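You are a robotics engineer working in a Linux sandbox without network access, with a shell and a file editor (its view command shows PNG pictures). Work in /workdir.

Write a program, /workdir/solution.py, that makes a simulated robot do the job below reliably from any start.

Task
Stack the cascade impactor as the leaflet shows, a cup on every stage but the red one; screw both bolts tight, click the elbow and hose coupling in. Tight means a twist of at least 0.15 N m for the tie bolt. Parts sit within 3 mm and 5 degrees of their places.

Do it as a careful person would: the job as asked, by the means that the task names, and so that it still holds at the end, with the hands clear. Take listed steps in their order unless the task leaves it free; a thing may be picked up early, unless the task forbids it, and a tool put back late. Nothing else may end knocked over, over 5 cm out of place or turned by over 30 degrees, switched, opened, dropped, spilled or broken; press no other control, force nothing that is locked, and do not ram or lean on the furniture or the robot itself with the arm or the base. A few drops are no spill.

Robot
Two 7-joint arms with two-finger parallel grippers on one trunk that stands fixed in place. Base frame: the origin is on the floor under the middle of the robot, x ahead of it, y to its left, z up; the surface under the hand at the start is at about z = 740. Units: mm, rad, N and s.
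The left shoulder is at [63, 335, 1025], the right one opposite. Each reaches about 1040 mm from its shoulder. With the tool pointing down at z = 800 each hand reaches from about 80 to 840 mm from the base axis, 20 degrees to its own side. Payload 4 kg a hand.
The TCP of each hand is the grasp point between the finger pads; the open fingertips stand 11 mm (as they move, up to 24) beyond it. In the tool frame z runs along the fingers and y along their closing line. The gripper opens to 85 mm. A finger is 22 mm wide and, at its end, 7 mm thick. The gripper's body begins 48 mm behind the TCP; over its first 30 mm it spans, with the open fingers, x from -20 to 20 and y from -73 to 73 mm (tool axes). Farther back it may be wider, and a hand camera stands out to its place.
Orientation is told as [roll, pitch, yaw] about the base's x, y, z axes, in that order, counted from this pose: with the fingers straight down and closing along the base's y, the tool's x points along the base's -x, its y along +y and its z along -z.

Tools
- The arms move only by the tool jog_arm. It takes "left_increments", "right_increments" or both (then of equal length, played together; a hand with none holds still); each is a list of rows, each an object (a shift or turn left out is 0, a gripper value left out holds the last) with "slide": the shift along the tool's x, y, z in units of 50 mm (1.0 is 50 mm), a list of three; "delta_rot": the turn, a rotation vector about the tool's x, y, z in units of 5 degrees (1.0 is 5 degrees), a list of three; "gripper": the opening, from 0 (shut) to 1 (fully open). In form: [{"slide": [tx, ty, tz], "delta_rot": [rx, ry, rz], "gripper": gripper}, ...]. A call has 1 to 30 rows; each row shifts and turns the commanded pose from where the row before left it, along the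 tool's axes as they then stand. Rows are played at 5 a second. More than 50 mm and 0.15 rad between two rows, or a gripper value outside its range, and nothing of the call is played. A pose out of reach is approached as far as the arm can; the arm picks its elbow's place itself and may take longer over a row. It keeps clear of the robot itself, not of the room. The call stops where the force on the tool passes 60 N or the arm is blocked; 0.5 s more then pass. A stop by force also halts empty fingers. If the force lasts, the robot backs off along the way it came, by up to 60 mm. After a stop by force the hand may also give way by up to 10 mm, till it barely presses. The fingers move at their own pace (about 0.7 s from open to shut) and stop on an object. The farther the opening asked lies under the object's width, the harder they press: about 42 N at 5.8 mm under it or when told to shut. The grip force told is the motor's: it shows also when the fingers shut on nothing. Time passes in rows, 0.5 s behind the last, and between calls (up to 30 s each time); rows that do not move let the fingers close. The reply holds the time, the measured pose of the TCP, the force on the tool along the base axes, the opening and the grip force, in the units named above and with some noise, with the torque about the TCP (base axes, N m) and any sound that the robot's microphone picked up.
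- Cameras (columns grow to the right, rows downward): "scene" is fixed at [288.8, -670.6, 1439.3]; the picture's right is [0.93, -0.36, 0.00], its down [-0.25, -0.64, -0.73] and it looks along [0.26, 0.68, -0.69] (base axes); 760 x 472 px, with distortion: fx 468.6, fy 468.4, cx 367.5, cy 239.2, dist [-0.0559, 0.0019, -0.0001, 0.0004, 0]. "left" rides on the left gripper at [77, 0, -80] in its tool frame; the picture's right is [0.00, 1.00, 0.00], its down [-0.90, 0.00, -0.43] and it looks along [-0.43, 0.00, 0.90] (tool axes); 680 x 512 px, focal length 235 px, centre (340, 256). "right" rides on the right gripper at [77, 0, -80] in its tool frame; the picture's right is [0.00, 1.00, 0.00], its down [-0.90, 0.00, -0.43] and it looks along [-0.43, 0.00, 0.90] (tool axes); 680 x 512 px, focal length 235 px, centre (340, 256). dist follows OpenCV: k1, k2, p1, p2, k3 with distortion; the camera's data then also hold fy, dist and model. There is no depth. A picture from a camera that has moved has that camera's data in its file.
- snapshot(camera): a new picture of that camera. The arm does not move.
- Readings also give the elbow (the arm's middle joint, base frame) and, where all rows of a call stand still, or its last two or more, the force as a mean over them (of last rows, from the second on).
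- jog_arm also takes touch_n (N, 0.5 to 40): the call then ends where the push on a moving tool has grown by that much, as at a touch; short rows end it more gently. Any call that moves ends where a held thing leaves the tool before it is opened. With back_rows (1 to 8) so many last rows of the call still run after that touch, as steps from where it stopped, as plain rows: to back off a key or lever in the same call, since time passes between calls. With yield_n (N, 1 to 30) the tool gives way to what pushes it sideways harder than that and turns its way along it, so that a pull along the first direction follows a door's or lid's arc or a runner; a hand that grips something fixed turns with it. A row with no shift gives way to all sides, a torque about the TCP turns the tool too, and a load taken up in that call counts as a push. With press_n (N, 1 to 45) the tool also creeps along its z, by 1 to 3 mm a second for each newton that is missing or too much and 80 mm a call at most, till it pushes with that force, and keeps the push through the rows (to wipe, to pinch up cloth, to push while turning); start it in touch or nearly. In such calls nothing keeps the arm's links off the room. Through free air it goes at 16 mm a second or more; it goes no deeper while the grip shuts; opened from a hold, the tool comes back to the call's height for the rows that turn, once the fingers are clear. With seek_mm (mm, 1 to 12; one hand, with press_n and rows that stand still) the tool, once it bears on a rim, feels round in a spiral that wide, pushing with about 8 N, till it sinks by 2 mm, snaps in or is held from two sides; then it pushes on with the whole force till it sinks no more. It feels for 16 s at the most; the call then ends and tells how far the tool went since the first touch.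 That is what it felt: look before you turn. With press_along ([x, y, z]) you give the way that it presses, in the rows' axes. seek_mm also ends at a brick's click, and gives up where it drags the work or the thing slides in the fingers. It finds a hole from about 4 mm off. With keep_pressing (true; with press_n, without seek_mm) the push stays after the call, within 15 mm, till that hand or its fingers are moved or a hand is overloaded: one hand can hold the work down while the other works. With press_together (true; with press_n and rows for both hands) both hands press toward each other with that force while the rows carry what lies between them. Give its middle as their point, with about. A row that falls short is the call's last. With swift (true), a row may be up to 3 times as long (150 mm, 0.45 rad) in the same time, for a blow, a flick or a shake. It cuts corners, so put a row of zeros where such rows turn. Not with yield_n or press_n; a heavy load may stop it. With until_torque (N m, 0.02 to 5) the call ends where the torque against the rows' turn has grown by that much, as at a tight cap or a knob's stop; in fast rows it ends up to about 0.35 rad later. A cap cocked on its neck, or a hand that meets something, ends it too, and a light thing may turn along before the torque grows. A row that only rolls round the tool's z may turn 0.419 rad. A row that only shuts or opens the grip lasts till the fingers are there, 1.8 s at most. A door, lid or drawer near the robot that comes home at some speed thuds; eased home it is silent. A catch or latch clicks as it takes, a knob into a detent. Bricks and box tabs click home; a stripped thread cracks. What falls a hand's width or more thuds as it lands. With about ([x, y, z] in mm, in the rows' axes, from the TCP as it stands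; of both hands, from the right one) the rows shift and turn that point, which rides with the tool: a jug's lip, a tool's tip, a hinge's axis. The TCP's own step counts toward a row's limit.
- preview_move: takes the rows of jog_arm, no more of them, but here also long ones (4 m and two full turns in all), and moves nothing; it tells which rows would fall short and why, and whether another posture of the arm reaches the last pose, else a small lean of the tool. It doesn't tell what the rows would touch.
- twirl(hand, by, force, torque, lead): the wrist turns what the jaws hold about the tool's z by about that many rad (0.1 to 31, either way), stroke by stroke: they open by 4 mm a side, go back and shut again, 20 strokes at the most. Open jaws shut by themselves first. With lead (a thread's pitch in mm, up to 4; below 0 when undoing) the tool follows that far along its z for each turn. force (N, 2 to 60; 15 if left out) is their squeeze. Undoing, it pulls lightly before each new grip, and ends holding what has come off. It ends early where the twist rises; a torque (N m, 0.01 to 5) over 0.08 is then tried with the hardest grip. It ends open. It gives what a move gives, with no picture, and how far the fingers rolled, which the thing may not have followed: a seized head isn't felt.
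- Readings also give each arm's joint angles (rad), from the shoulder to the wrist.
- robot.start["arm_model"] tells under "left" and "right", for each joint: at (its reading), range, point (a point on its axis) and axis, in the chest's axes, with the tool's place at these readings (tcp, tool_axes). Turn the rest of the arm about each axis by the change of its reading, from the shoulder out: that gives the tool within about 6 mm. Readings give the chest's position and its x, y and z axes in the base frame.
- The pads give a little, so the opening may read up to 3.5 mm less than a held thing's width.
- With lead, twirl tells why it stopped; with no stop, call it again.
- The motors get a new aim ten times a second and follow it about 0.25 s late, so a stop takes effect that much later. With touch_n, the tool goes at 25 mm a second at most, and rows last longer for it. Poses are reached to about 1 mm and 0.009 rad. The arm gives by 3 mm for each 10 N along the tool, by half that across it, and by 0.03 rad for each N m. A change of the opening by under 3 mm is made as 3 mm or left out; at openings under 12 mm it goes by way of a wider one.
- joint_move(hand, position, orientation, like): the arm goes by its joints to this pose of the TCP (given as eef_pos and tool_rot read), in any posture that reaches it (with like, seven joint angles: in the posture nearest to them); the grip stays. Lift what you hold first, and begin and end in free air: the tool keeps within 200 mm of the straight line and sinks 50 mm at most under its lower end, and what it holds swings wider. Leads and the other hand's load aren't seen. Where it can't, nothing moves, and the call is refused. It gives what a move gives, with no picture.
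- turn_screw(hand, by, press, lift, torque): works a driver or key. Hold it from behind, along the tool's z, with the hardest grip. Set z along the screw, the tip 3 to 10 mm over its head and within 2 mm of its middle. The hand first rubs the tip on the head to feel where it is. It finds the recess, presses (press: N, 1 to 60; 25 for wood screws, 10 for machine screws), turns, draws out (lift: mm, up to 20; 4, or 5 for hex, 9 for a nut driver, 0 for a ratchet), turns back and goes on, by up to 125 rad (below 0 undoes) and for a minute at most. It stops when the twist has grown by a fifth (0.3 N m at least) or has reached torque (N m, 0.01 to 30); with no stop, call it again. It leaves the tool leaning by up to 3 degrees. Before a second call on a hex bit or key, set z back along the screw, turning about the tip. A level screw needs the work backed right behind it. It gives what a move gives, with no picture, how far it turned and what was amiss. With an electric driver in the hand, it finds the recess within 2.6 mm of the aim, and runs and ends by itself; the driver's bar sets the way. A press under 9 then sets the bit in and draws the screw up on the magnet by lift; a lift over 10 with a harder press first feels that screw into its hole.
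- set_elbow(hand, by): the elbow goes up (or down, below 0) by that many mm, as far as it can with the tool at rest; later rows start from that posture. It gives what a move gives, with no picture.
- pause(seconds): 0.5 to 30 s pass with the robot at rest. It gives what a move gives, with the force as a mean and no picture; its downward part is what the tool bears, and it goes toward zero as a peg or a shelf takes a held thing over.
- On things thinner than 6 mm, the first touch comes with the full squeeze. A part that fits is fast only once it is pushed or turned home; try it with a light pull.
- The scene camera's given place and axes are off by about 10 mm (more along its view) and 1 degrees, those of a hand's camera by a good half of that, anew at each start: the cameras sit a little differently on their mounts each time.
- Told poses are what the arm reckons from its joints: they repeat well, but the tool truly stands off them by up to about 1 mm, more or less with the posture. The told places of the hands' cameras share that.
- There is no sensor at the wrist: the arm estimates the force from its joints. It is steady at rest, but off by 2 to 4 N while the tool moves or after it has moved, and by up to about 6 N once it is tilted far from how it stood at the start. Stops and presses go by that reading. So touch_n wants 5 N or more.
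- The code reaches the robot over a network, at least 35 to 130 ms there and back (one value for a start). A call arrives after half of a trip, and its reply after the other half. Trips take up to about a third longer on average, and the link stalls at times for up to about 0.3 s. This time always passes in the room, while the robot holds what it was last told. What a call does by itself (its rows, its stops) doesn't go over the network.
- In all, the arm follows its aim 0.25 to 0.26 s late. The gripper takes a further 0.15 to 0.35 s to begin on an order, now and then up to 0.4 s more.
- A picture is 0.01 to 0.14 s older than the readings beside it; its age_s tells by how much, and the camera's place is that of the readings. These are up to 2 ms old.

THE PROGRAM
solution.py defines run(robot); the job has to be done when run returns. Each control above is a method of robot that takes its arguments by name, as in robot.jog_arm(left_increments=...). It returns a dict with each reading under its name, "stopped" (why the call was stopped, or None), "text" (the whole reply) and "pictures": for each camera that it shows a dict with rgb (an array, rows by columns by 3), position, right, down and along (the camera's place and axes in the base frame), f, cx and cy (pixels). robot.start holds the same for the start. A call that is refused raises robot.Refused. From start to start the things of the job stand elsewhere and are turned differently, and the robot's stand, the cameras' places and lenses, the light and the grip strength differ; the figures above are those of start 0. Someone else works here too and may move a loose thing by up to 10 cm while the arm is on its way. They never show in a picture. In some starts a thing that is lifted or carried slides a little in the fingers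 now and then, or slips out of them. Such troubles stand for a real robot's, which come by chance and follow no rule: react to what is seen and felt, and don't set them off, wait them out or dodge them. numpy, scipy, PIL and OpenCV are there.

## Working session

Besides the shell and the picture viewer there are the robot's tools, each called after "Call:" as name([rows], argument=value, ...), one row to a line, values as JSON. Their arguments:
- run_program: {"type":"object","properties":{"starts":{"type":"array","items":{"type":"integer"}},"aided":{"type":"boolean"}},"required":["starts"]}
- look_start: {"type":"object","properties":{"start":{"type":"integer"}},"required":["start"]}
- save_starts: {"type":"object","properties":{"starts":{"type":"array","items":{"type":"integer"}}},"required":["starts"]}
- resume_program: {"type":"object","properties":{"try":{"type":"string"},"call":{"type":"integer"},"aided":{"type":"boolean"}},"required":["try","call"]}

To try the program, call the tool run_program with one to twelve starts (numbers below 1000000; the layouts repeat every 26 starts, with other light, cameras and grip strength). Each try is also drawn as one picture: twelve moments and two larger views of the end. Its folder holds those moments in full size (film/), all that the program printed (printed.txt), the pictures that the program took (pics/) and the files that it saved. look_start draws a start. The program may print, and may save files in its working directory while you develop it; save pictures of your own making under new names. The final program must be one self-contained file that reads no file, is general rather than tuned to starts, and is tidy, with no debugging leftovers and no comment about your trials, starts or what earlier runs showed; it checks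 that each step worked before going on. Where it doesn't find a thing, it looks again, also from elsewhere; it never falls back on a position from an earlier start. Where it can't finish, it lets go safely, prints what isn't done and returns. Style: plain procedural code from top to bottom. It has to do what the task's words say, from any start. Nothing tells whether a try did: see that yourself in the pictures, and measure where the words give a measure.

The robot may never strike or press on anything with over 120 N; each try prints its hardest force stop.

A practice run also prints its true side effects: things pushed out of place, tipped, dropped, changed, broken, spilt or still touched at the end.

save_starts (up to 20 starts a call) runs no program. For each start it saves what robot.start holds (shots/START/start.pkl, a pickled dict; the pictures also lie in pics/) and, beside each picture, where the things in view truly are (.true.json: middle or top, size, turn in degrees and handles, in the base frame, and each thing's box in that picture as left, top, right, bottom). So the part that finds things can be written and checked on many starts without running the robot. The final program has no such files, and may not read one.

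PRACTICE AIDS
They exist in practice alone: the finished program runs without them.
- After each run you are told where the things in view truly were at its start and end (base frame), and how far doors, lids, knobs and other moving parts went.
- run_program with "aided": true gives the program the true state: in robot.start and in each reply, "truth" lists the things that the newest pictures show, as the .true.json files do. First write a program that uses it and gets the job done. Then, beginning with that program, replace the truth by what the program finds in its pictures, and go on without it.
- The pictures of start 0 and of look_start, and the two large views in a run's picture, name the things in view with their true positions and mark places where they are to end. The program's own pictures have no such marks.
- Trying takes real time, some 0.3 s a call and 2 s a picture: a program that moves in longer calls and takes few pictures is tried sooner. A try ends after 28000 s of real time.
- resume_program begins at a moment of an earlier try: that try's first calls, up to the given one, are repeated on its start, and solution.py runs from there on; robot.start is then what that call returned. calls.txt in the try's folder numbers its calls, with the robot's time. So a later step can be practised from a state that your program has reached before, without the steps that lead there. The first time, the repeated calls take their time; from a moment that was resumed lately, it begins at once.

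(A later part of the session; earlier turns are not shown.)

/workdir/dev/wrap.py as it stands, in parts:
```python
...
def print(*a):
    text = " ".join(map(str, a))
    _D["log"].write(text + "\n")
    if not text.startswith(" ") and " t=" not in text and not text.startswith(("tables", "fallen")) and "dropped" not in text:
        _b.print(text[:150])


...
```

Call:
run_program(starts=[200,201,202,203,204,205,206,207,208,209], aided=false)

```text
start 200: the program ran to its end; ended at 1098 s after 353 calls; force stops 0; side effects: none; picture: runs/035_start200/film.png
truly, at the start (base frame, mm): black filter stage middle [542.0, 166.0, 753.0], turned 66.0 degrees; collection cup middle [595.0, -37.0, 746.0], turned -127.0 degrees; purple jet stage middle [575.0, -125.0, 753.0], turned -171.0 degrees; collection cup middle [572.0, 53.0, 746.0], turned 78.0 degrees; blue jet stage middle [543.0, 317.0, 753.0], turned 144.0 degrees; collection cup middle [843.0, -250.0, 746.0], turned -134.0 degrees; green jet stage middle [557.0, -253.0, 753.0], turned 85.0 degrees; collection cup middle [551.0, -321.0, 746.0], turned 168.0 degrees; yellow jet stage middle [830.0, -141.0, 753.0], turned -18.0 degrees; collection cup middle [663.0, -228.0, 746.0], turned 76.0 degrees; orange jet stage middle [656.0, 221.0, 753.0], turned 13.0 degrees; collection cup middle [519.0, -462.0, 746.0], turned 154.0 degrees; red jet stage middle [734.0, 104.0, 753.0], turned 9.0 degrees; inlet cone middle [769.0, 235.0, 769.0], turned -115.0 degrees; tie bolt middle [740.0, -230.0, 838.0], turned -85.0 degrees; tie bolt middle [745.0, -290.0, 838.0], turned -85.0 degrees
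truly, at the end (base frame, mm): black filter stage middle [700.0, -70.0, 782.0], turned -39.0 degrees; purple jet stage middle [700.0, -70.0, 802.0], turned -156.0 degrees; blue jet stage middle [700.0, -70.0, 821.0], turned 39.0 degrees; green jet stage middle [700.0, -70.0, 840.0], turned 55.0 degrees; yellow jet stage middle [699.0, -70.0, 859.0], turned -3.0 degrees; orange jet stage middle [700.0, -71.0, 878.0], turned 43.0 degrees; red jet stage middle [700.0, -71.0, 897.0], turned -21.0 degrees; inlet cone middle [699.0, -70.0, 932.0], turned -90.0 degrees; tie bolt middle [700.0, -24.0, 855.0], turned -105.0 degrees; tie bolt middle [700.0, -116.0, 855.0], turned -60.0 degrees; throat elbow middle [688.0, -70.0, 984.0], turned -90.0 degrees; hose coupling middle [663.0, -134.0, 777.0], turned 69.0 degrees
cup 2 slipped out of the fingers; trying again
The impactor is assembled.

start 201: the program ran to its end; ended at 1147 s after 369 calls; force stops 0; side effects: none; picture: runs/035_start201/film.png
truly, at the start (base frame, mm): black filter stage middle [537.0, 238.0, 753.0], turned 3.0 degrees; collection cup middle [565.0, -527.0, 746.0], turned -162.0 degrees; purple jet stage middle [779.0, -72.0, 753.0], turned 145.0 degrees; collection cup middle [789.0, -211.0, 746.0], turned -25.0 degrees; blue jet stage middle [519.0, 350.0, 753.0], turned -139.0 degrees; collection cup middle [536.0, -306.0, 746.0], turned -137.0 degrees; green jet stage middle [582.0, 114.0, 753.0], turned -110.0 degrees; collection cup middle [515.0, -201.0, 746.0], turned -164.0 degrees; yellow jet stage middle [481.0, -106.0, 753.0], turned 129.0 degrees; collection cup middle [504.0, 84.0, 746.0], turned -95.0 degrees; orange jet stage middle [760.0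, 287.0, 753.0], turned -58.0 degrees; collection cup middle [874.0, -373.0, 746.0], turned 69.0 degrees; red jet stage middle [650.0, 276.0, 753.0], turned 141.0 degrees; inlet cone middle [718.0, 132.0, 769.0], turned -26.0 degrees; tie bolt middle [687.0, -207.0, 838.0], turned -104.0 degrees; tie bolt middle [672.0, -265.0, 838.0], turned -104.0 degrees
truly, at the end (base frame, mm): black filter stage middle [650.0, -70.0, 782.0], turned -117.0 degrees; purple jet stage middle [650.0, -70.0, 802.0], turned -95.0 degrees; blue jet stage middle [650.0, -70.0, 821.0], turned 101.0 degrees; green jet stage middle [651.0, -70.0, 840.0], turned -125.0 degrees; yellow jet stage middle [651.0, -70.0, 859.0], turned 129.0 degrees; orange jet stage middle [650.0, -70.0, 878.0], turned -88.0 degrees; red jet stage middle [650.0, -70.0, 897.0], turned 80.0 degrees; inlet cone middle [650.0, -70.0, 932.0], turned -90.0 degrees; tie bolt middle [650.0, -24.0, 855.0], turned -104.0 degrees; tie bolt middle [650.0, -116.0, 855.0], turned -79.0 degrees; throat elbow middle [638.0, -70.0, 984.0], turned -89.0 degrees; hose coupling middle [613.0, -134.0, 779.0], turned -170.0 degrees; parts holder middle [666.0, -289.0, 762.0], turned -104.0 degrees
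purple slipped out of the fingers; trying again
bolt 2 slipped out of the fingers; trying again
The impactor is assembled.

start 202: the program ran to its end; ended at 1067 s after 340 calls; force stops 0; side effects: none; picture: runs/035_start202/film.png
truly, at the start (base frame, mm): black filter stage middle [496.0, 64.0, 753.0], turned -144.0 degrees; collection cup middle [444.0, -62.0, 746.0], turned -36.0 degrees; purple jet stage middle [531.0, -44.0, 753.0], turned -161.0 degrees; collection cup middle [538.0, -401.0, 746.0], turned 145.0 degrees; blue jet stage middle [769.0, 276.0, 753.0], turned 147.0 degrees; collection cup middle [574.0, -265.0, 746.0], turned -9.0 degrees; green jet stage middle [782.0, 123.0, 753.0], turned -74.0 degrees; collection cup middle [494.0, -223.0, 746.0], turned -15.0 degrees; yellow jet stage middle [621.0, 328.0, 753.0], turned -52.0 degrees; collection cup middle [460.0, -340.0, 746.0], turned -36.0 degrees; orange jet stage middle [593.0, 102.0, 753.0], turned 121.0 degrees; collection cup middle [719.0, -469.0, 746.0], turned 107.0 degrees; red jet stage middle [651.0, 195.0, 753.0], turned 73.0 degrees; inlet cone middle [752.0, 4.0, 769.0], turned -93.0 degrees; tie bolt middle [712.0, -198.0, 838.0], turned -91.0 degrees; tie bolt middle [711.0, -258.0, 838.0], turned -91.0 degrees
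truly, at the end (base frame, mm): black filter stage middle [650.0, -70.0, 782.0], turned -129.0 degrees; purple jet stage middle [650.0, -71.0, 802.0], turned -146.0 degrees; blue jet stage middle [651.0, -71.0, 821.0], turned 132.0 degrees; green jet stage middle [651.0, -71.0, 840.0], turned -60.0 degrees; yellow jet stage middle [651.0, -70.0, 859.0], turned -111.0 degrees; orange jet stage middle [650.0, -71.0, 878.0], turned 108.0 degrees; red jet stage middle [650.0, -70.0, 897.0], turned 27.0 degrees; inlet cone middle [650.0, -70.0, 932.0], turned -90.0 degrees; tie bolt middle [650.0, -24.0, 855.0], turned -105.0 degrees; tie bolt middle [650.0, -116.0, 855.0], turned -75.0 degrees; throat elbow middle [638.0, -70.0, 984.0], turned -90.0 degrees; hose coupling middle [613.0, -134.0, 777.0], turned 90.0 degrees; parts holder middle [709.0, -283.0, 762.0], turned -92.0 degrees
The impactor is assembled.

start 203: the program ran to its end; ended at 1085 s after 341 calls; force stops 0; side effects: none; picture: runs/035_start203/film.png
truly, at the start (base frame, mm): black filter stage middle [608.0, 313.0, 753.0], turned -177.0 degrees; collection cup middle [823.0, -211.0, 746.0], turned -1.0 degrees; purple jet stage middle [515.0, 200.0, 753.0], turned 146.0 degrees; collection cup middle [773.0, -459.0, 746.0], turned 37.0 degrees; blue jet stage middle [768.0, 339.0, 753.0], turned 47.0 degrees; collection cup middle [476.0, -264.0, 746.0], turned 19.0 degrees; green jet stage middle [552.0, -141.0, 753.0], turned 21.0 degrees; collection cup middle [585.0, -407.0, 746.0], turned 96.0 degrees; yellow jet stage middle [505.0, 306.0, 753.0], turned -91.0 degrees; collection cup middle [594.0, -316.0, 746.0], turned -125.0 degrees; orange jet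 stage middle [538.0, 66.0, 753.0], turned -120.0 degrees; collection cup middle [833.0, -2.0, 746.0], turned 30.0 degrees; red jet stage middle [589.0, 439.0, 753.0], turned 127.0 degrees; inlet cone middle [740.0, 173.0, 769.0], turned 93.0 degrees; tie bolt middle [687.0, -197.0, 838.0], turned -90.0 degrees; tie bolt middle [686.0, -257.0, 838.0], turned -90.0 degrees
truly, at the end (base frame, mm): black filter stage middle [701.0, -20.0, 782.0], turned 78.0 degrees; purple jet stage middle [701.0, -20.0, 802.0], turned -169.0 degrees; blue jet stage middle [702.0, -20.0, 821.0], turned 18.0 degrees; green jet stage middle [702.0, -20.0, 840.0], turned 66.0 degrees; yellow jet stage middle [701.0, -20.0, 859.0], turned 165.0 degrees; orange jet stage middle [701.0, -20.0, 878.0], turned -135.0 degrees; red jet stage middle [700.0, -20.0, 897.0], turned 37.0 degrees; inlet cone middle [700.0, -20.0, 932.0], turned 90.0 degrees; tie bolt middle [700.0, 26.0, 855.0], turned -105.0 degrees; tie bolt middle [700.0, -66.0, 855.0], turned -75.0 degrees; throat elbow middle [688.0, -20.0, 984.0], turned -90.0 degrees; hose coupling middle [663.0, -84.0, 777.0], turned -127.0 degrees; parts holder middle [686.0, -282.0, 762.0], turned -90.0 degrees
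The impactor is assembled.

start 204: the program ran to its end; ended at 1587 s after 627 calls; force stops 1, the hardest at 60 N; side effects: none; picture: runs/035_start204/film.png
truly, at the start (base frame, mm): black filter stage middle [601.0, 404.0, 753.0], turned 41.0 degrees; collection cup middle [458.0, -254.0, 746.0], turned 162.0 degrees; purple jet stage middle [674.0, 177.0, 753.0], turned -153.0 degrees; collection cup middle [578.0, -117.0, 746.0], turned -131.0 degrees; blue jet stage middle [481.0, 392.0, 753.0], turned -13.0 degrees; collection cup middle [502.0, -415.0, 746.0], turned -1.0 degrees; green jet stage middle [471.0, -50.0, 753.0], turned 145.0 degrees; collection cup middle [439.0, -158.0, 746.0], turned -170.0 degrees; yellow jet stage middle [478.0, 104.0, 753.0], turned -99.0 degrees; collection cup middle [777.0, 36.0, 746.0], turned 175.0 degrees; orange jet stage middle [568.0, 177.0, 753.0], turned -128.0 degrees; collection cup middle [528.0, -196.0, 746.0], turned 42.0 degrees; red jet stage middle [485.0, 302.0, 753.0], turned 127.0 degrees; inlet cone middle [731.0, 356.0, 769.0], turned 17.0 degrees; tie bolt middle [700.0, -161.0, 838.0], turned -73.0 degrees; tie bolt middle [717.0, -219.0, 838.0], turned -73.0 degrees
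truly, at the end (base frame, mm): black filter stage middle [646.0, 32.0, 783.0], turned -44.0 degrees; purple jet stage middle [647.0, 32.0, 802.0], turned -156.0 degrees; blue jet stage middle [647.0, 33.0, 821.0], turned 0.0 degrees; green jet stage middle [646.0, 33.0, 840.0], turned 173.0 degrees; yellow jet stage middle [646.0, 32.0, 859.0], turned -132.0 degrees; orange jet stage middle [645.0, 33.0, 878.0], turned -149.0 degrees; red jet stage middle [645.0, 33.0, 897.0], turned 38.0 degrees; inlet cone middle [676.0, -361.0, 777.0], turned 12.0 degrees; tie bolt middle [648.0, 79.0, 855.0], turned 92.0 degrees; tie bolt middle [644.0, -13.0, 855.0], turned -61.0 degrees; throat elbow middle [683.0, -413.0, 769.0], turned 10.0 degrees; hose coupling middle [734.0, -246.0, 793.0], turned -8.0 degrees; basket tube middle [650.0, -500.0, 787.0], turned -90.0 degrees; top plate middle [520.0, -590.0, 753.0], turned -78.0 degrees; parts holder middle [724.0, -242.0, 762.0], turned -73.0 degrees
cup 5 slipped out of the fingers; trying again
bolt 1 does not sit in its place; trying again
bolt 1 does not sit in its place; trying again
elbow did not go into its place; trying again
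the place for elbow is not where it was; trying again
the place for elbow is not where it was; trying again
the right arm was stopped: stopped in row 3 (right hand): the force on the tool passed its limit at 60 N (the readings are from after the stop); the commanded pose is now the measured one; trying again
cannot find: elbow; trying again
cannot find: elbow; trying again
cannot find: elbow; trying again
cannot find: elbow; trying again
Stopped: elbow could not be put in its place. Not done: elbow, coupling.

start 205: the program ran to its end; ended at 1073 s after 346 calls; force stops 0; side effects: none; picture: runs/035_start205/film.png
truly, at the start (base frame, mm): black filter stage middle [763.0, 396.0, 753.0], turned 128.0 degrees; collection cup middle [590.0, -101.0, 746.0], turned 106.0 degrees; purple jet stage middle [761.0, 89.0, 753.0], turned -92.0 degrees; collection cup middle [476.0, 142.0, 746.0], turned -114.0 degrees; blue jet stage middle [624.0, 480.0, 753.0], turned 66.0 degrees; collection cup middle [816.0, -256.0, 746.0], turned 145.0 degrees; green jet stage middle [525.0, 62.0, 753.0], turned 143.0 degrees; collection cup middle [449.0, -105.0, 746.0], turned 91.0 degrees; yellow jet stage middle [654.0, 248.0, 753.0], turned 124.0 degrees; collection cup middle [476.0, -356.0, 746.0], turned -65.0 degrees; orange jet stage middle [489.0, 456.0, 753.0], turned -175.0 degrees; collection cup middle [556.0, -24.0, 746.0], turned -6.0 degrees; red jet stage middle [542.0, 352.0, 753.0], turned -73.0 degrees; inlet cone middle [760.0, 242.0, 769.0], turned 114.0 degrees; tie bolt middle [691.0, -62.0, 838.0], turned -82.0 degrees; tie bolt middle [700.0, -121.0, 838.0], turned -82.0 degrees
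truly, at the end (base frame, mm): black filter stage middle [651.0, 80.0, 782.0], turned 52.0 degrees; purple jet stage middle [651.0, 79.0, 802.0], turned -107.0 degrees; blue jet stage middle [651.0, 80.0, 821.0], turned 6.0 degrees; green jet stage middle [651.0, 80.0, 840.0], turned 158.0 degrees; yellow jet stage middle [651.0, 80.0, 859.0], turned 109.0 degrees; orange jet stage middle [651.0, 80.0, 878.0], turned 155.0 degrees; red jet stage middle [650.0, 80.0, 897.0], turned -88.0 degrees; inlet cone middle [649.0, 80.0, 932.0], turned 90.0 degrees; tie bolt middle [650.0, 126.0, 855.0], turned -75.0 degrees; tie bolt middle [650.0, 34.0, 855.0], turned -75.0 degrees; throat elbow middle [638.0, 80.0, 984.0], turned -90.0 degrees; hose coupling middle [613.0, 16.0, 777.0], turned -94.0 degrees; basket tube middle [650.0, -450.0, 787.0], turned -90.0 degrees; top plate middle [520.0, -540.0, 753.0], turned -78.0 degrees; basket tube middle [650.0, -510.0, 787.0], turned -90.0 degrees; basket tube middle [710.0, -450.0, 787.0], turned -90.0 degrees
The impactor is assembled.

start 206: the program ran to its end; ended at 1186 s after 395 calls; force stops 0; side effects: none; picture: runs/035_start206/film.png
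truly, at the start (base frame, mm): black filter stage middle [554.0, 341.0, 753.0], turned -103.0 degrees; collection cup middle [555.0, -120.0, 746.0], turned 0.0 degrees; purple jet stage middle [849.0, 269.0, 753.0], turned 131.0 degrees; collection cup middle [478.0, 10.0, 746.0], turned 27.0 degrees; blue jet stage middle [585.0, 455.0, 753.0], turned -75.0 degrees; collection cup middle [807.0, -248.0, 746.0], turned -91.0 degrees; green jet stage middle [542.0, 84.0, 753.0], turned -173.0 degrees; collection cup middle [450.0, 86.0, 746.0], turned -58.0 degrees; yellow jet stage middle [697.0, 444.0, 753.0], turned 42.0 degrees; collection cup middle [769.0, 61.0, 746.0], turned -168.0 degrees; orange jet stage middle [459.0, 359.0, 753.0], turned 85.0 degrees; collection cup middle [557.0, -213.0, 746.0], turned 152.0 degrees; red jet stage middle [773.0, 175.0, 753.0], turned 26.0 degrees; inlet cone middle [619.0, 210.0, 769.0], turned -155.0 degrees; tie bolt middle [702.0, -134.0, 838.0], turned -98.0 degrees; tie bolt middle [694.0, -193.0, 838.0], turned -98.0 degrees
truly, at the end (base frame, mm): black filter stage middle [650.0, 30.0, 782.0], turned -176.0 degrees; purple jet stage middle [650.0, 31.0, 802.0], turned 70.0 degrees; blue jet stage middle [650.0, 30.0, 821.0], turned -119.0 degrees; green jet stage middle [650.0, 30.0, 840.0], turned 142.0 degrees; yellow jet stage middle [650.0, 30.0, 859.0], turned -3.0 degrees; orange jet stage middle [651.0, 30.0, 878.0], turned 145.0 degrees; red jet stage middle [650.0, 30.0, 897.0], turned 10.0 degrees; inlet cone middle [650.0, 30.0, 932.0], turned -90.0 degrees; tie bolt middle [650.0, 76.0, 855.0], turned -105.0 degrees; tie bolt middle [650.0, -16.0, 855.0], turned -75.0 degrees; throat elbow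 middle [638.0, 30.0, 984.0], turned -90.0 degrees; hose coupling middle [613.0, -34.0, 777.0], turned 76.0 degrees; parts holder middle [691.0, -218.0, 762.0], turned -98.0 degrees; basket tube middle [650.0, -500.0, 787.0], turned -90.0 degrees; top plate middle [520.0, -590.0, 753.0], turned -78.0 degrees
cup 3 slipped out of the fingers; trying again
blue slipped out of the fingers; trying again
cup 4 did not go into its place; trying again
The impactor is assembled.

start 207: the program ran to its end; ended at 1176 s after 380 calls; force stops 0; side effects: none; picture: runs/035_start207/film.png
truly, at the start (base frame, mm): black filter stage middle [493.0, -18.0, 753.0], turned -110.0 degrees; collection cup middle [557.0, -287.0, 746.0], turned -114.0 degrees; purple jet stage middle [808.0, 16.0, 753.0], turned -168.0 degrees; collection cup middle [477.0, -362.0, 746.0], turned -7.0 degrees; blue jet stage middle [704.0, 182.0, 753.0], turned 30.0 degrees; collection cup middle [471.0, -264.0, 746.0], turned 71.0 degrees; green jet stage middle [523.0, 258.0, 753.0], turned 122.0 degrees; collection cup middle [548.0, 141.0, 746.0], turned 51.0 degrees; yellow jet stage middle [709.0, 366.0, 753.0], turned -1.0 degrees; collection cup middle [490.0, -148.0, 746.0], turned -146.0 degrees; orange jet stage middle [617.0, 463.0, 753.0], turned 124.0 degrees; collection cup middle [815.0, -129.0, 746.0], turned -77.0 degrees; red jet stage middle [439.0, 139.0, 753.0], turned -87.0 degrees; inlet cone middle [832.0, 259.0, 769.0], turned 90.0 degrees; tie bolt middle [686.0, -162.0, 838.0], turned -78.0 degrees; tie bolt middle [699.0, -221.0, 838.0], turned -78.0 degrees
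truly, at the end (base frame, mm): black filter stage middle [650.0, 29.0, 782.0], turned -137.0 degrees; purple jet stage middle [651.0, 28.0, 802.0], turned 146.0 degrees; blue jet stage middle [651.0, 29.0, 821.0], turned 29.0 degrees; green jet stage middle [651.0, 29.0, 840.0], turned 108.0 degrees; yellow jet stage middle [651.0, 29.0, 859.0], turned -31.0 degrees; orange jet stage middle [650.0, 29.0, 878.0], turned 63.0 degrees; red jet stage middle [650.0, 30.0, 897.0], turned -12.0 degrees; inlet cone middle [650.0, 30.0, 932.0], turned 90.0 degrees; tie bolt middle [650.0, 76.0, 855.0], turned -105.0 degrees; tie bolt middle [650.0, -16.0, 855.0], turned -60.0 degrees; throat elbow middle [638.0, 30.0, 984.0], turned -90.0 degrees; hose coupling middle [613.0, -34.0, 777.0], turned 88.0 degrees; basket tube middle [650.0, -500.0, 787.0], turned -90.0 degrees; parts holder middle [704.0, -245.0, 762.0], turned -78.0 degrees; top plate middle [520.0, -590.0, 753.0], turned -78.0 degrees
cup 3 slipped out of the fingers; trying again
The impactor is assembled.

start 208: the program ran to its end; ended at 1137 s after 370 calls; force stops 0; side effects: none; picture: runs/035_start208/film.png
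truly, at the start (base frame, mm): black filter stage middle [802.0, 222.0, 753.0], turned -153.0 degrees; collection cup middle [471.0, -368.0, 746.0], turned -164.0 degrees; purple jet stage middle [684.0, 184.0, 753.0], turned -98.0 degrees; collection cup middle [802.0, -50.0, 746.0], turned 172.0 degrees; blue jet stage middle [632.0, 387.0, 753.0], turned 108.0 degrees; collection cup middle [555.0, -257.0, 746.0], turned 165.0 degrees; green jet stage middle [539.0, 198.0, 753.0], turned 76.0 degrees; collection cup middle [612.0, -385.0, 746.0], turned 117.0 degrees; yellow jet stage middle [525.0, 305.0, 753.0], turned 61.0 degrees; collection cup middle [521.0, -127.0, 746.0], turned -109.0 degrees; orange jet stage middle [546.0, 450.0, 753.0], turned -78.0 degrees; collection cup middle [464.0, -51.0, 746.0], turned -79.0 degrees; red jet stage middle [498.0, 75.0, 753.0], turned -58.0 degrees; inlet cone middle [777.0, 61.0, 769.0], turned 101.0 degrees; tie bolt middle [720.0, -111.0, 838.0], turned -105.0 degrees; tie bolt middle [704.0, -168.0, 838.0], turned -105.0 degrees
truly, at the end (base frame, mm): black filter stage middle [650.0, 30.0, 782.0], turned 146.0 degrees; purple jet stage middle [651.0, 30.0, 802.0], turned -113.0 degrees; blue jet stage middle [651.0, 30.0, 821.0], turned 78.0 degrees; green jet stage middle [651.0, 30.0, 840.0], turned 77.0 degrees; yellow jet stage middle [651.0, 29.0, 859.0], turned 76.0 degrees; orange jet stage middle [651.0, 30.0, 878.0], turned -123.0 degrees; red jet stage middle [650.0, 30.0, 897.0], turned -58.0 degrees; inlet cone middle [650.0, 30.0, 932.0], turned 90.0 degrees; tie bolt middle [650.0, 76.0, 855.0], turned -121.0 degrees; tie bolt middle [650.0, -16.0, 855.0], turned -90.0 degrees; throat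 elbow middle [638.0, 30.0, 984.0], turned -90.0 degrees; hose coupling middle [613.0, -34.0, 777.0], turned 68.0 degrees; basket tube middle [650.0, -500.0, 787.0], turned -90.0 degrees; parts holder middle [697.0, -193.0, 762.0], turned -105.0 degrees; top plate middle [520.0, -590.0, 753.0], turned -78.0 degrees
The impactor is assembled.

start 209: the program ran to its end; ended at 1080 s after 347 calls; force stops 0; side effects: none; picture: runs/035_start209/film.png
truly, at the start (base frame, mm): black filter stage middle [606.0, 68.0, 753.0], turned -27.0 degrees; collection cup middle [480.0, -409.0, 746.0], turned -15.0 degrees; purple jet stage middle [621.0, 311.0, 753.0], turned -161.0 degrees; collection cup middle [460.0, -237.0, 746.0], turned -168.0 degrees; blue jet stage middle [709.0, 287.0, 753.0], turned 3.0 degrees; collection cup middle [580.0, -388.0, 746.0], turned -22.0 degrees; green jet stage middle [489.0, 149.0, 753.0], turned -115.0 degrees; collection cup middle [472.0, 5.0, 746.0], turned -72.0 degrees; yellow jet stage middle [742.0, 154.0, 753.0], turned 172.0 degrees; collection cup middle [566.0, -278.0, 746.0], turned -41.0 degrees; orange jet stage middle [524.0, -144.0, 753.0], turned 88.0 degrees; collection cup middle [863.0, -337.0, 746.0], turned 12.0 degrees; red jet stage middle [608.0, 177.0, 753.0], turned -63.0 degrees; inlet cone middle [765.0, -107.0, 769.0], turned 76.0 degrees; tie bolt middle [668.0, -217.0, 838.0], turned -85.0 degrees; tie bolt middle [673.0, -277.0, 838.0], turned -85.0 degrees
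truly, at the end (base frame, mm): black filter stage middle [651.0, -70.0, 782.0], turned -58.0 degrees; purple jet stage middle [651.0, -70.0, 802.0], turned 138.0 degrees; blue jet stage middle [652.0, -70.0, 821.0], turned -27.0 degrees; green jet stage middle [652.0, -70.0, 840.0], turned -54.0 degrees; yellow jet stage middle [652.0, -70.0, 859.0], turned 157.0 degrees; orange jet stage middle [651.0, -70.0, 878.0], turned 102.0 degrees; red jet stage middle [650.0, -70.0, 897.0], turned -33.0 degrees; inlet cone middle [650.0, -70.0, 932.0], turned 90.0 degrees; tie bolt middle [650.0, -24.0, 855.0], turned -105.0 degrees; tie bolt middle [650.0, -116.0, 855.0], turned -60.0 degrees; throat elbow middle [638.0, -70.0, 984.0], turned -89.0 degrees; hose coupling middle [613.0, -135.0, 777.0], turned 110.0 degrees; parts holder middle [675.0, -302.0, 762.0], turned -85.0 degrees
The impactor is assembled.
```

View /workdir/runs/035_start204/film.png

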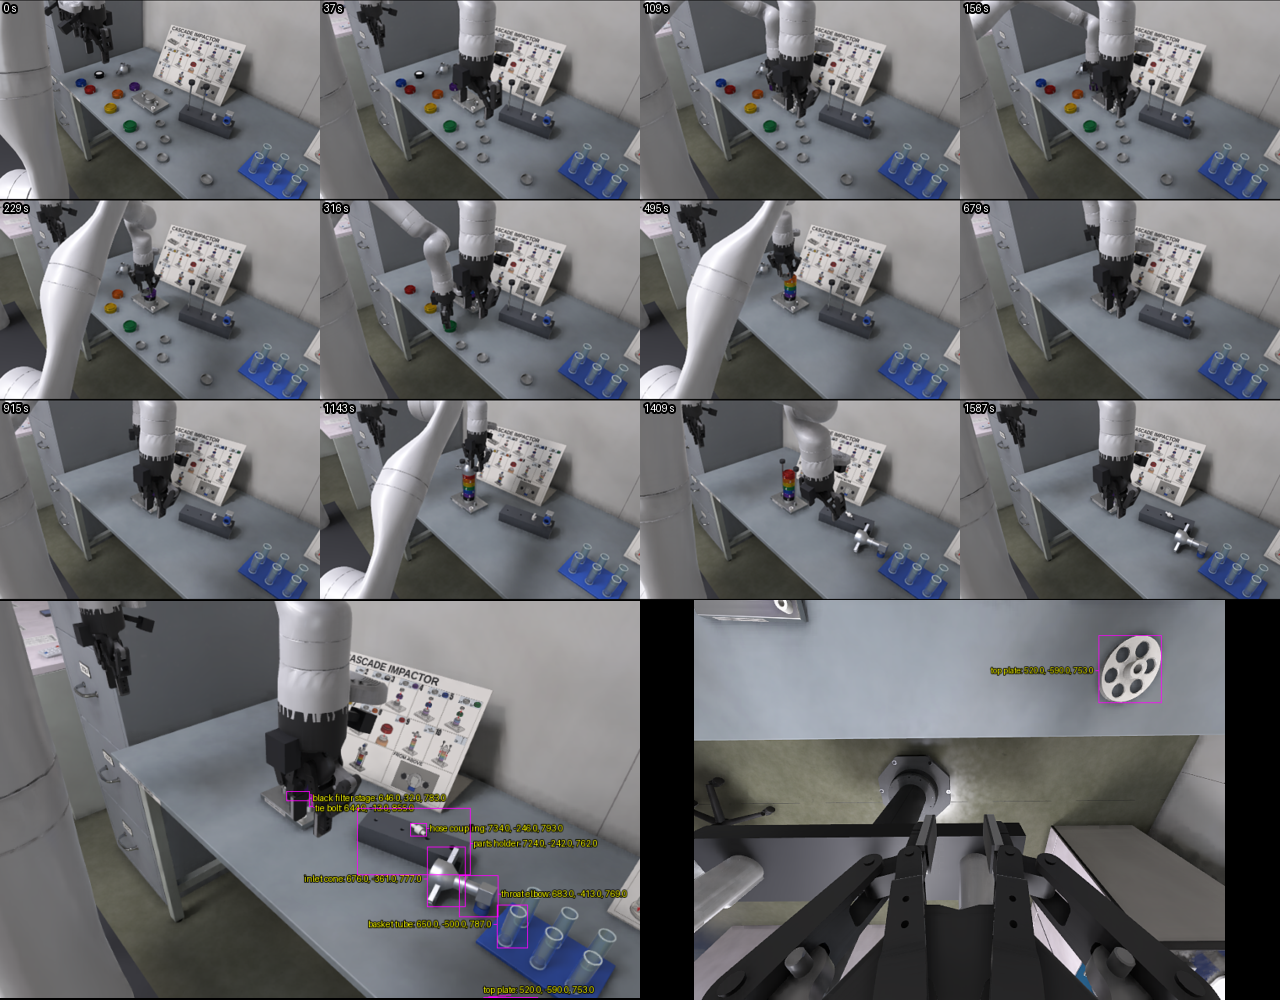

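```bash
cd /workdir; ls runs/035_start204 runs/035_start204/pics | head -120 | tr '\n' ' '; echo; sed -n 255,400p runs/035_start204/calls.txt | cut -c1-220
```

```text
runs/035_start204: calls.txt film film.png pics printed.txt solution.py  runs/035_start204/pics: 000_left.json 000_left.png 000_right.json 000_right.png 000_scene.json 000_scene.png 013_left.json 013_left.png 016_left.json 016_left.png 018_left.json 018_left.png 021_left.json 021_left.png 026_right.json 026_right.png 029_right.json 029_right.png 031_right.json 031_right.png 034_right.json 034_right.png 039_left.json 039_left.png 042_left.json 042_left.png 044_left.json 044_left.png 047_left.json 047_left.png 049_left.json 049_left.png 052_left.json 052_left.png 060_left.json 060_left.png 067_left.json 067_left.png 070_left.json 070_left.png 077_left.json 077_left.png 085_left.json 085_left.png 087_left.json 087_left.png 094_left.json 094_left.png 101_left.json 101_left.png 106_right.json 106_right.png 117_right.json 117_right.png 119_right.json 119_right.png 121_right.json 121_right.png 123_right.json 123_right.png 126_right.json 126_right.png 133_right.json 133_right.png 139_right.json 139_right.png 144_left.json 144_left.png 151_left.json 151_left.png 159_left.json 159_left.png 163_right.json 163_right.png 170_right.json 170_right.png 177_right.json 177_right.png 181_left.json 181_left.png 188_left.json 188_left.png 196_left.json 196_left.png 200_right.json 200_right.png 207_right.json 207_right.png 213_right.json 213_right.png 218_left.json 218_left.png 224_left.json 224_left.png 232_left.json 232_left.png 236_right.json 236_right.png 243_right.json 243_right.png 249_right.json 249_right.png 254_left.json 254_left.png 260_left.json 260_left.png 268_left.json 268_left.png 272_right.json 272_right.png 279_right.json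 
255 530.0 s snapshot
256 532.7 s jog_arm
257 534.5 s jog_arm
258 536.7 s jog_arm
259 537.7 s jog_arm
260 539.9 s jog_arm
261 540.0 s snapshot
262 545.1 s jog_arm
263 545.2 s snapshot
264 547.6 s jog_arm
265 551.0 s jog_arm
266 552.9 s jog_arm
267 554.3 s jog_arm
268 560.5 s jog_arm
269 560.6 s snapshot
270 563.3 s jog_arm
271 565.1 s jog_arm
272 567.3 s jog_arm
273 569.5 s jog_arm
274 570.7 s jog_arm
275 572.9 s jog_arm
276 573.0 s snapshot
277 576.2 s jog_arm
278 578.0 s joint_move
279 581.4 s jog_arm
280 581.5 s snapshot
281 583.4 s jog_arm
282 586.2 s jog_arm
283 588.0 s jog_arm
284 589.8 s jog_arm
285 593.9 s jog_arm
286 594.0 s snapshot
287 597.7 s jog_arm
288 600.3 s jog_arm
289 602.3 s jog_arm
290 604.1 s jog_arm
291 605.9 s jog_arm
292 607.7 s jog_arm
293 609.5 s jog_arm
294 611.4 s jog_arm
295 612.5 s jog_arm
296 614.4 s jog_arm
297 614.4 s snapshot
298 617.8 s jog_arm
299 618.7 s joint_move
300 622.3 s jog_arm
301 622.4 s snapshot
302 624.4 s jog_arm
303 627.2 s jog_arm
304 629.0 s jog_arm
305 630.8 s jog_arm
306 634.7 s jog_arm
307 634.8 s snapshot
308 638.6 s jog_arm
309 641.2 s jog_arm
310 643.2 s jog_arm
311 645.1 s jog_arm
312 646.8 s jog_arm
313 648.6 s jog_arm
314 648.6 s snapshot
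315 649.9 s jog_arm
316 652.1 s jog_arm
317 656.3 s jog_arm
318 656.5 s snapshot
319 658.3 s jog_arm
320 661.1 s jog_arm
321 663.0 s jog_arm
322 664.8 s jog_arm
323 668.7 s jog_arm
324 668.8 s snapshot
325 672.6 s jog_arm
326 675.2 s jog_arm
327 677.2 s jog_arm
328 679.1 s jog_arm
329 680.3 s jog_arm
330 682.1 s jog_arm
331 682.2 s snapshot
332 684.9 s jog_arm
333 685.8 s joint_move
334 689.3 s jog_arm
335 689.4 s snapshot
336 691.3 s jog_arm
337 694.4 s jog_arm
338 696.4 s jog_arm
339 698.2 s jog_arm
340 701.6 s jog_arm
341 701.8 s snapshot
342 705.4 s jog_arm
343 708.0 s jog_arm
344 710.0 s jog_arm
345 712.2 s jog_arm
346 713.8 s jog_arm
347 715.6 s jog_arm
348 715.7 s snapshot
349 718.9 s jog_arm
350 719.7 s joint_move
351 723.2 s jog_arm
352 723.3 s snapshot
353 724.6 s jog_arm
354 726.2 s jog_arm
355 729.0 s jog_arm
356 792.2 s twirl
357 851.4 s twirl
358 915.0 s twirl
359 927.3 s twirl
360 929.3 s jog_arm
361 930.6 s jog_arm
362 932.2 s jog_arm
363 934.6 s jog_arm
364 936.3 s joint_move
365 940.1 s jog_arm
366 940.2 s snapshot
367 941.5 s jog_arm
368 943.1 s jog_arm
369 945.9 s jog_arm
370 1009.5 s twirl
371 1081.2 s twirl
372 1131.6 s twirl
373 1143.0 s twirl
374 1145.0 s jog_arm
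375 1146.3 s jog_arm
376 1147.9 s jog_arm
377 1151.4 s jog_arm
378 1151.5 s snapshot
379 1153.6 s jog_arm
380 1156.9 s jog_arm
381 1158.7 s jog_arm
382 1160.2 s jog_arm
383 1165.9 s jog_arm
384 1166.0 s snapshot
385 1168.8 s jog_arm
386 1170.4 s jog_arm
387 1173.2 s jog_arm
388 1176.8 s jog_arm
389 1179.8 s jog_arm
390 1181.7 s jog_arm
391 1182.9 s jog_arm
392 1184.7 s jog_arm
393 1186.5 s jog_arm
394 1188.7 s jog_arm
395 1190.6 s jog_arm
396 1190.7 s snapshot
397 1193.1 s jog_arm
398 1193.2 s snapshot
399 1198.8 s jog_arm
400 1199.9 s jog_arm
```

```bash
cd /workdir; cat dev/mont.py; cat > dev/mpics.py <<'EOF'
import sys,glob,cv2,numpy as np
run=sys.argv[1]; out=sys.argv[2]; ims=[]
box=(190,110,490,400)
for n in sys.argv[3:]:
    f=glob.glob(f'/workdir/runs/{run}/pics/{int(n):03d}_*.png')[0]
    im=cv2.imread(f)[box[1]:box[3],box[0]:box[2]]
    im=cv2.resize(im,None,fx=1.6,fy=1.6,interpolation=cv2.INTER_CUBIC)
    cv2.putText(im,f.split('/')[-1][:-4],(4,16),0,0.55,(0,255,255),2); ims.append(im)
while len(ims)%4: ims.append(ims[0]*0)
cv2.imwrite(out,np.vstack([np.hstack(ims[i:i+4]) for i in range(0,len(ims),4)]))
EOF
ls runs/035_start204/pics | grep png | tail -n +64 | tr '\n' ' '; python dev/mpics.py 035_start204 view/a.png 269 276 280 286 297 301 307 314 318 324 331 335
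```

```text
import sys, cv2, numpy as np
def mont(files, out, cols, scale=1.0):
    ims=[cv2.imread(f) if isinstance(f,str) else f for f in files]
    ims=[cv2.resize(i,None,fx=scale,fy=scale,interpolation=cv2.INTER_CUBIC if scale>1 else cv2.INTER_AREA) for i in ims]
    h=max(i.shape[0] for i in ims); w=max(i.shape[1] for i in ims)
    rows=(len(ims)+cols-1)//cols
    M=np.zeros((rows*h,cols*w,3),np.uint8)
    for k,i in enumerate(ims):
        M[k//cols*h:k//cols*h+i.shape[0],k%cols*w:k%cols*w+i.shape[1]]=i
    cv2.imwrite(out,M)
if __name__=='__main__':
    mont(sys.argv[4:],sys.argv[1],int(sys.argv[2]),float(sys.argv[3]))
323_right.png 329_right.png 341_right.png 345_left.png 351_left.png 359_left.png 363_left.png 369_left.png 377_left.png 381_right.png 387_right.png 395_right.png 399_left.png 416_right.png 431_right.png 437_right.png 449_right.png 451_right.png 510_right.png 511_right.png 513_right.png 515_right.png 517_right.png 519_right.png 523_left.png 525_left.png 527_left.png 529_left.png 534_right.png 536_right.png 538_right.png 540_right.png 544_left.png 546_left.png 548_left.png 550_left.png 553_left.png 557_right.png 559_right.png 561_right.png 563_right.png 567_left.png 569_left.png 571_left.png 573_left.png 578_right.png 580_right.png 582_right.png 584_right.png 588_left.png 590_left.png 592_left.png 594_left.png 597_left.png 601_right.png 603_right.png 605_right.png 607_right.png 611_left.png 613_left.png 615_left.png 617_left.png 621_right.png 624_right.png 626_right.png 628_right.png 632_left.png 634_left.png 636_left.png 638_left.png 641_left.png 645_right.png 647_right.png 649_right.png 651_right.png 655_left.png 657_left.png 659_left.png 661_left.png 665_right.png 667_right.png 669_right.png 671_right.png 676_left.png 678_left.png 680_left.png 682_left.png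 Traceback (most recent call last):
  File "/workdir/dev/mpics.py", line 5, in <module>
    f=glob.glob(f'/workdir/runs/{run}/pics/{int(n):03d}_*.png')[0]
      ~~~~~~~~~~~~~~~~~~~~~~~~~~~~~~~~~~~~~~~~~~~~~~~~~~~~~~~~~^^^
IndexError: list index out of range
```

View /workdir/view/a.png

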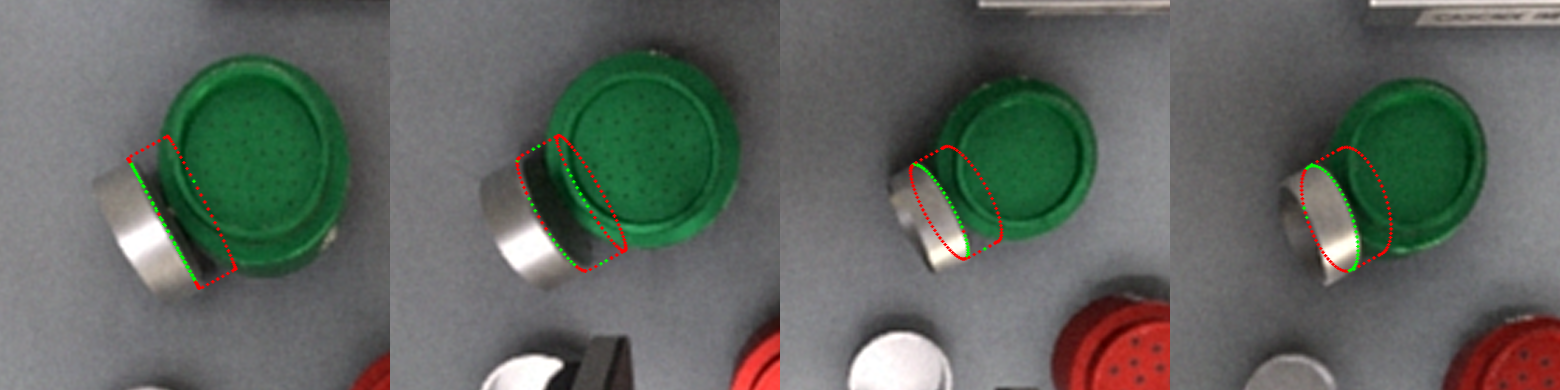

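```bash
cd /workdir; cat > dev/mpics.py <<'EOF'
import sys,glob,cv2,numpy as np
run=sys.argv[1]; out=sys.argv[2]; ims=[]
calls=[int(l.split()[0]) for l in open(f'/workdir/runs/{run}/calls.txt') if 'snapshot' in l]
fs=[f for f in sorted(glob.glob(f'/workdir/runs/{run}/pics/*.png')) if '/000_' not in f]
M=dict(zip(calls,fs))
box=(190,110,490,400)
for n in sys.argv[3:]:
    f=M[int(n)]
    im=cv2.imread(f)[box[1]:box[3],box[0]:box[2]]
    im=cv2.resize(im,None,fx=1.6,fy=1.6,interpolation=cv2.INTER_CUBIC)
    cv2.putText(im,f'call {n} '+f.split('/')[-1][:-4],(4,16),0,0.55,(0,255,255),2); ims.append(im)
while len(ims)%4: ims.append(ims[0]*0)
cv2.imwrite(out,np.vstack([np.hstack(ims[i:i+4]) for i in range(0,len(ims),4)]))
print(len(calls),len(fs))
EOF
python dev/mpics.py 035_start204 view/a.png 269 276 280 286 297 301 307 314 318 324 331 335
```

```text
147 147
```

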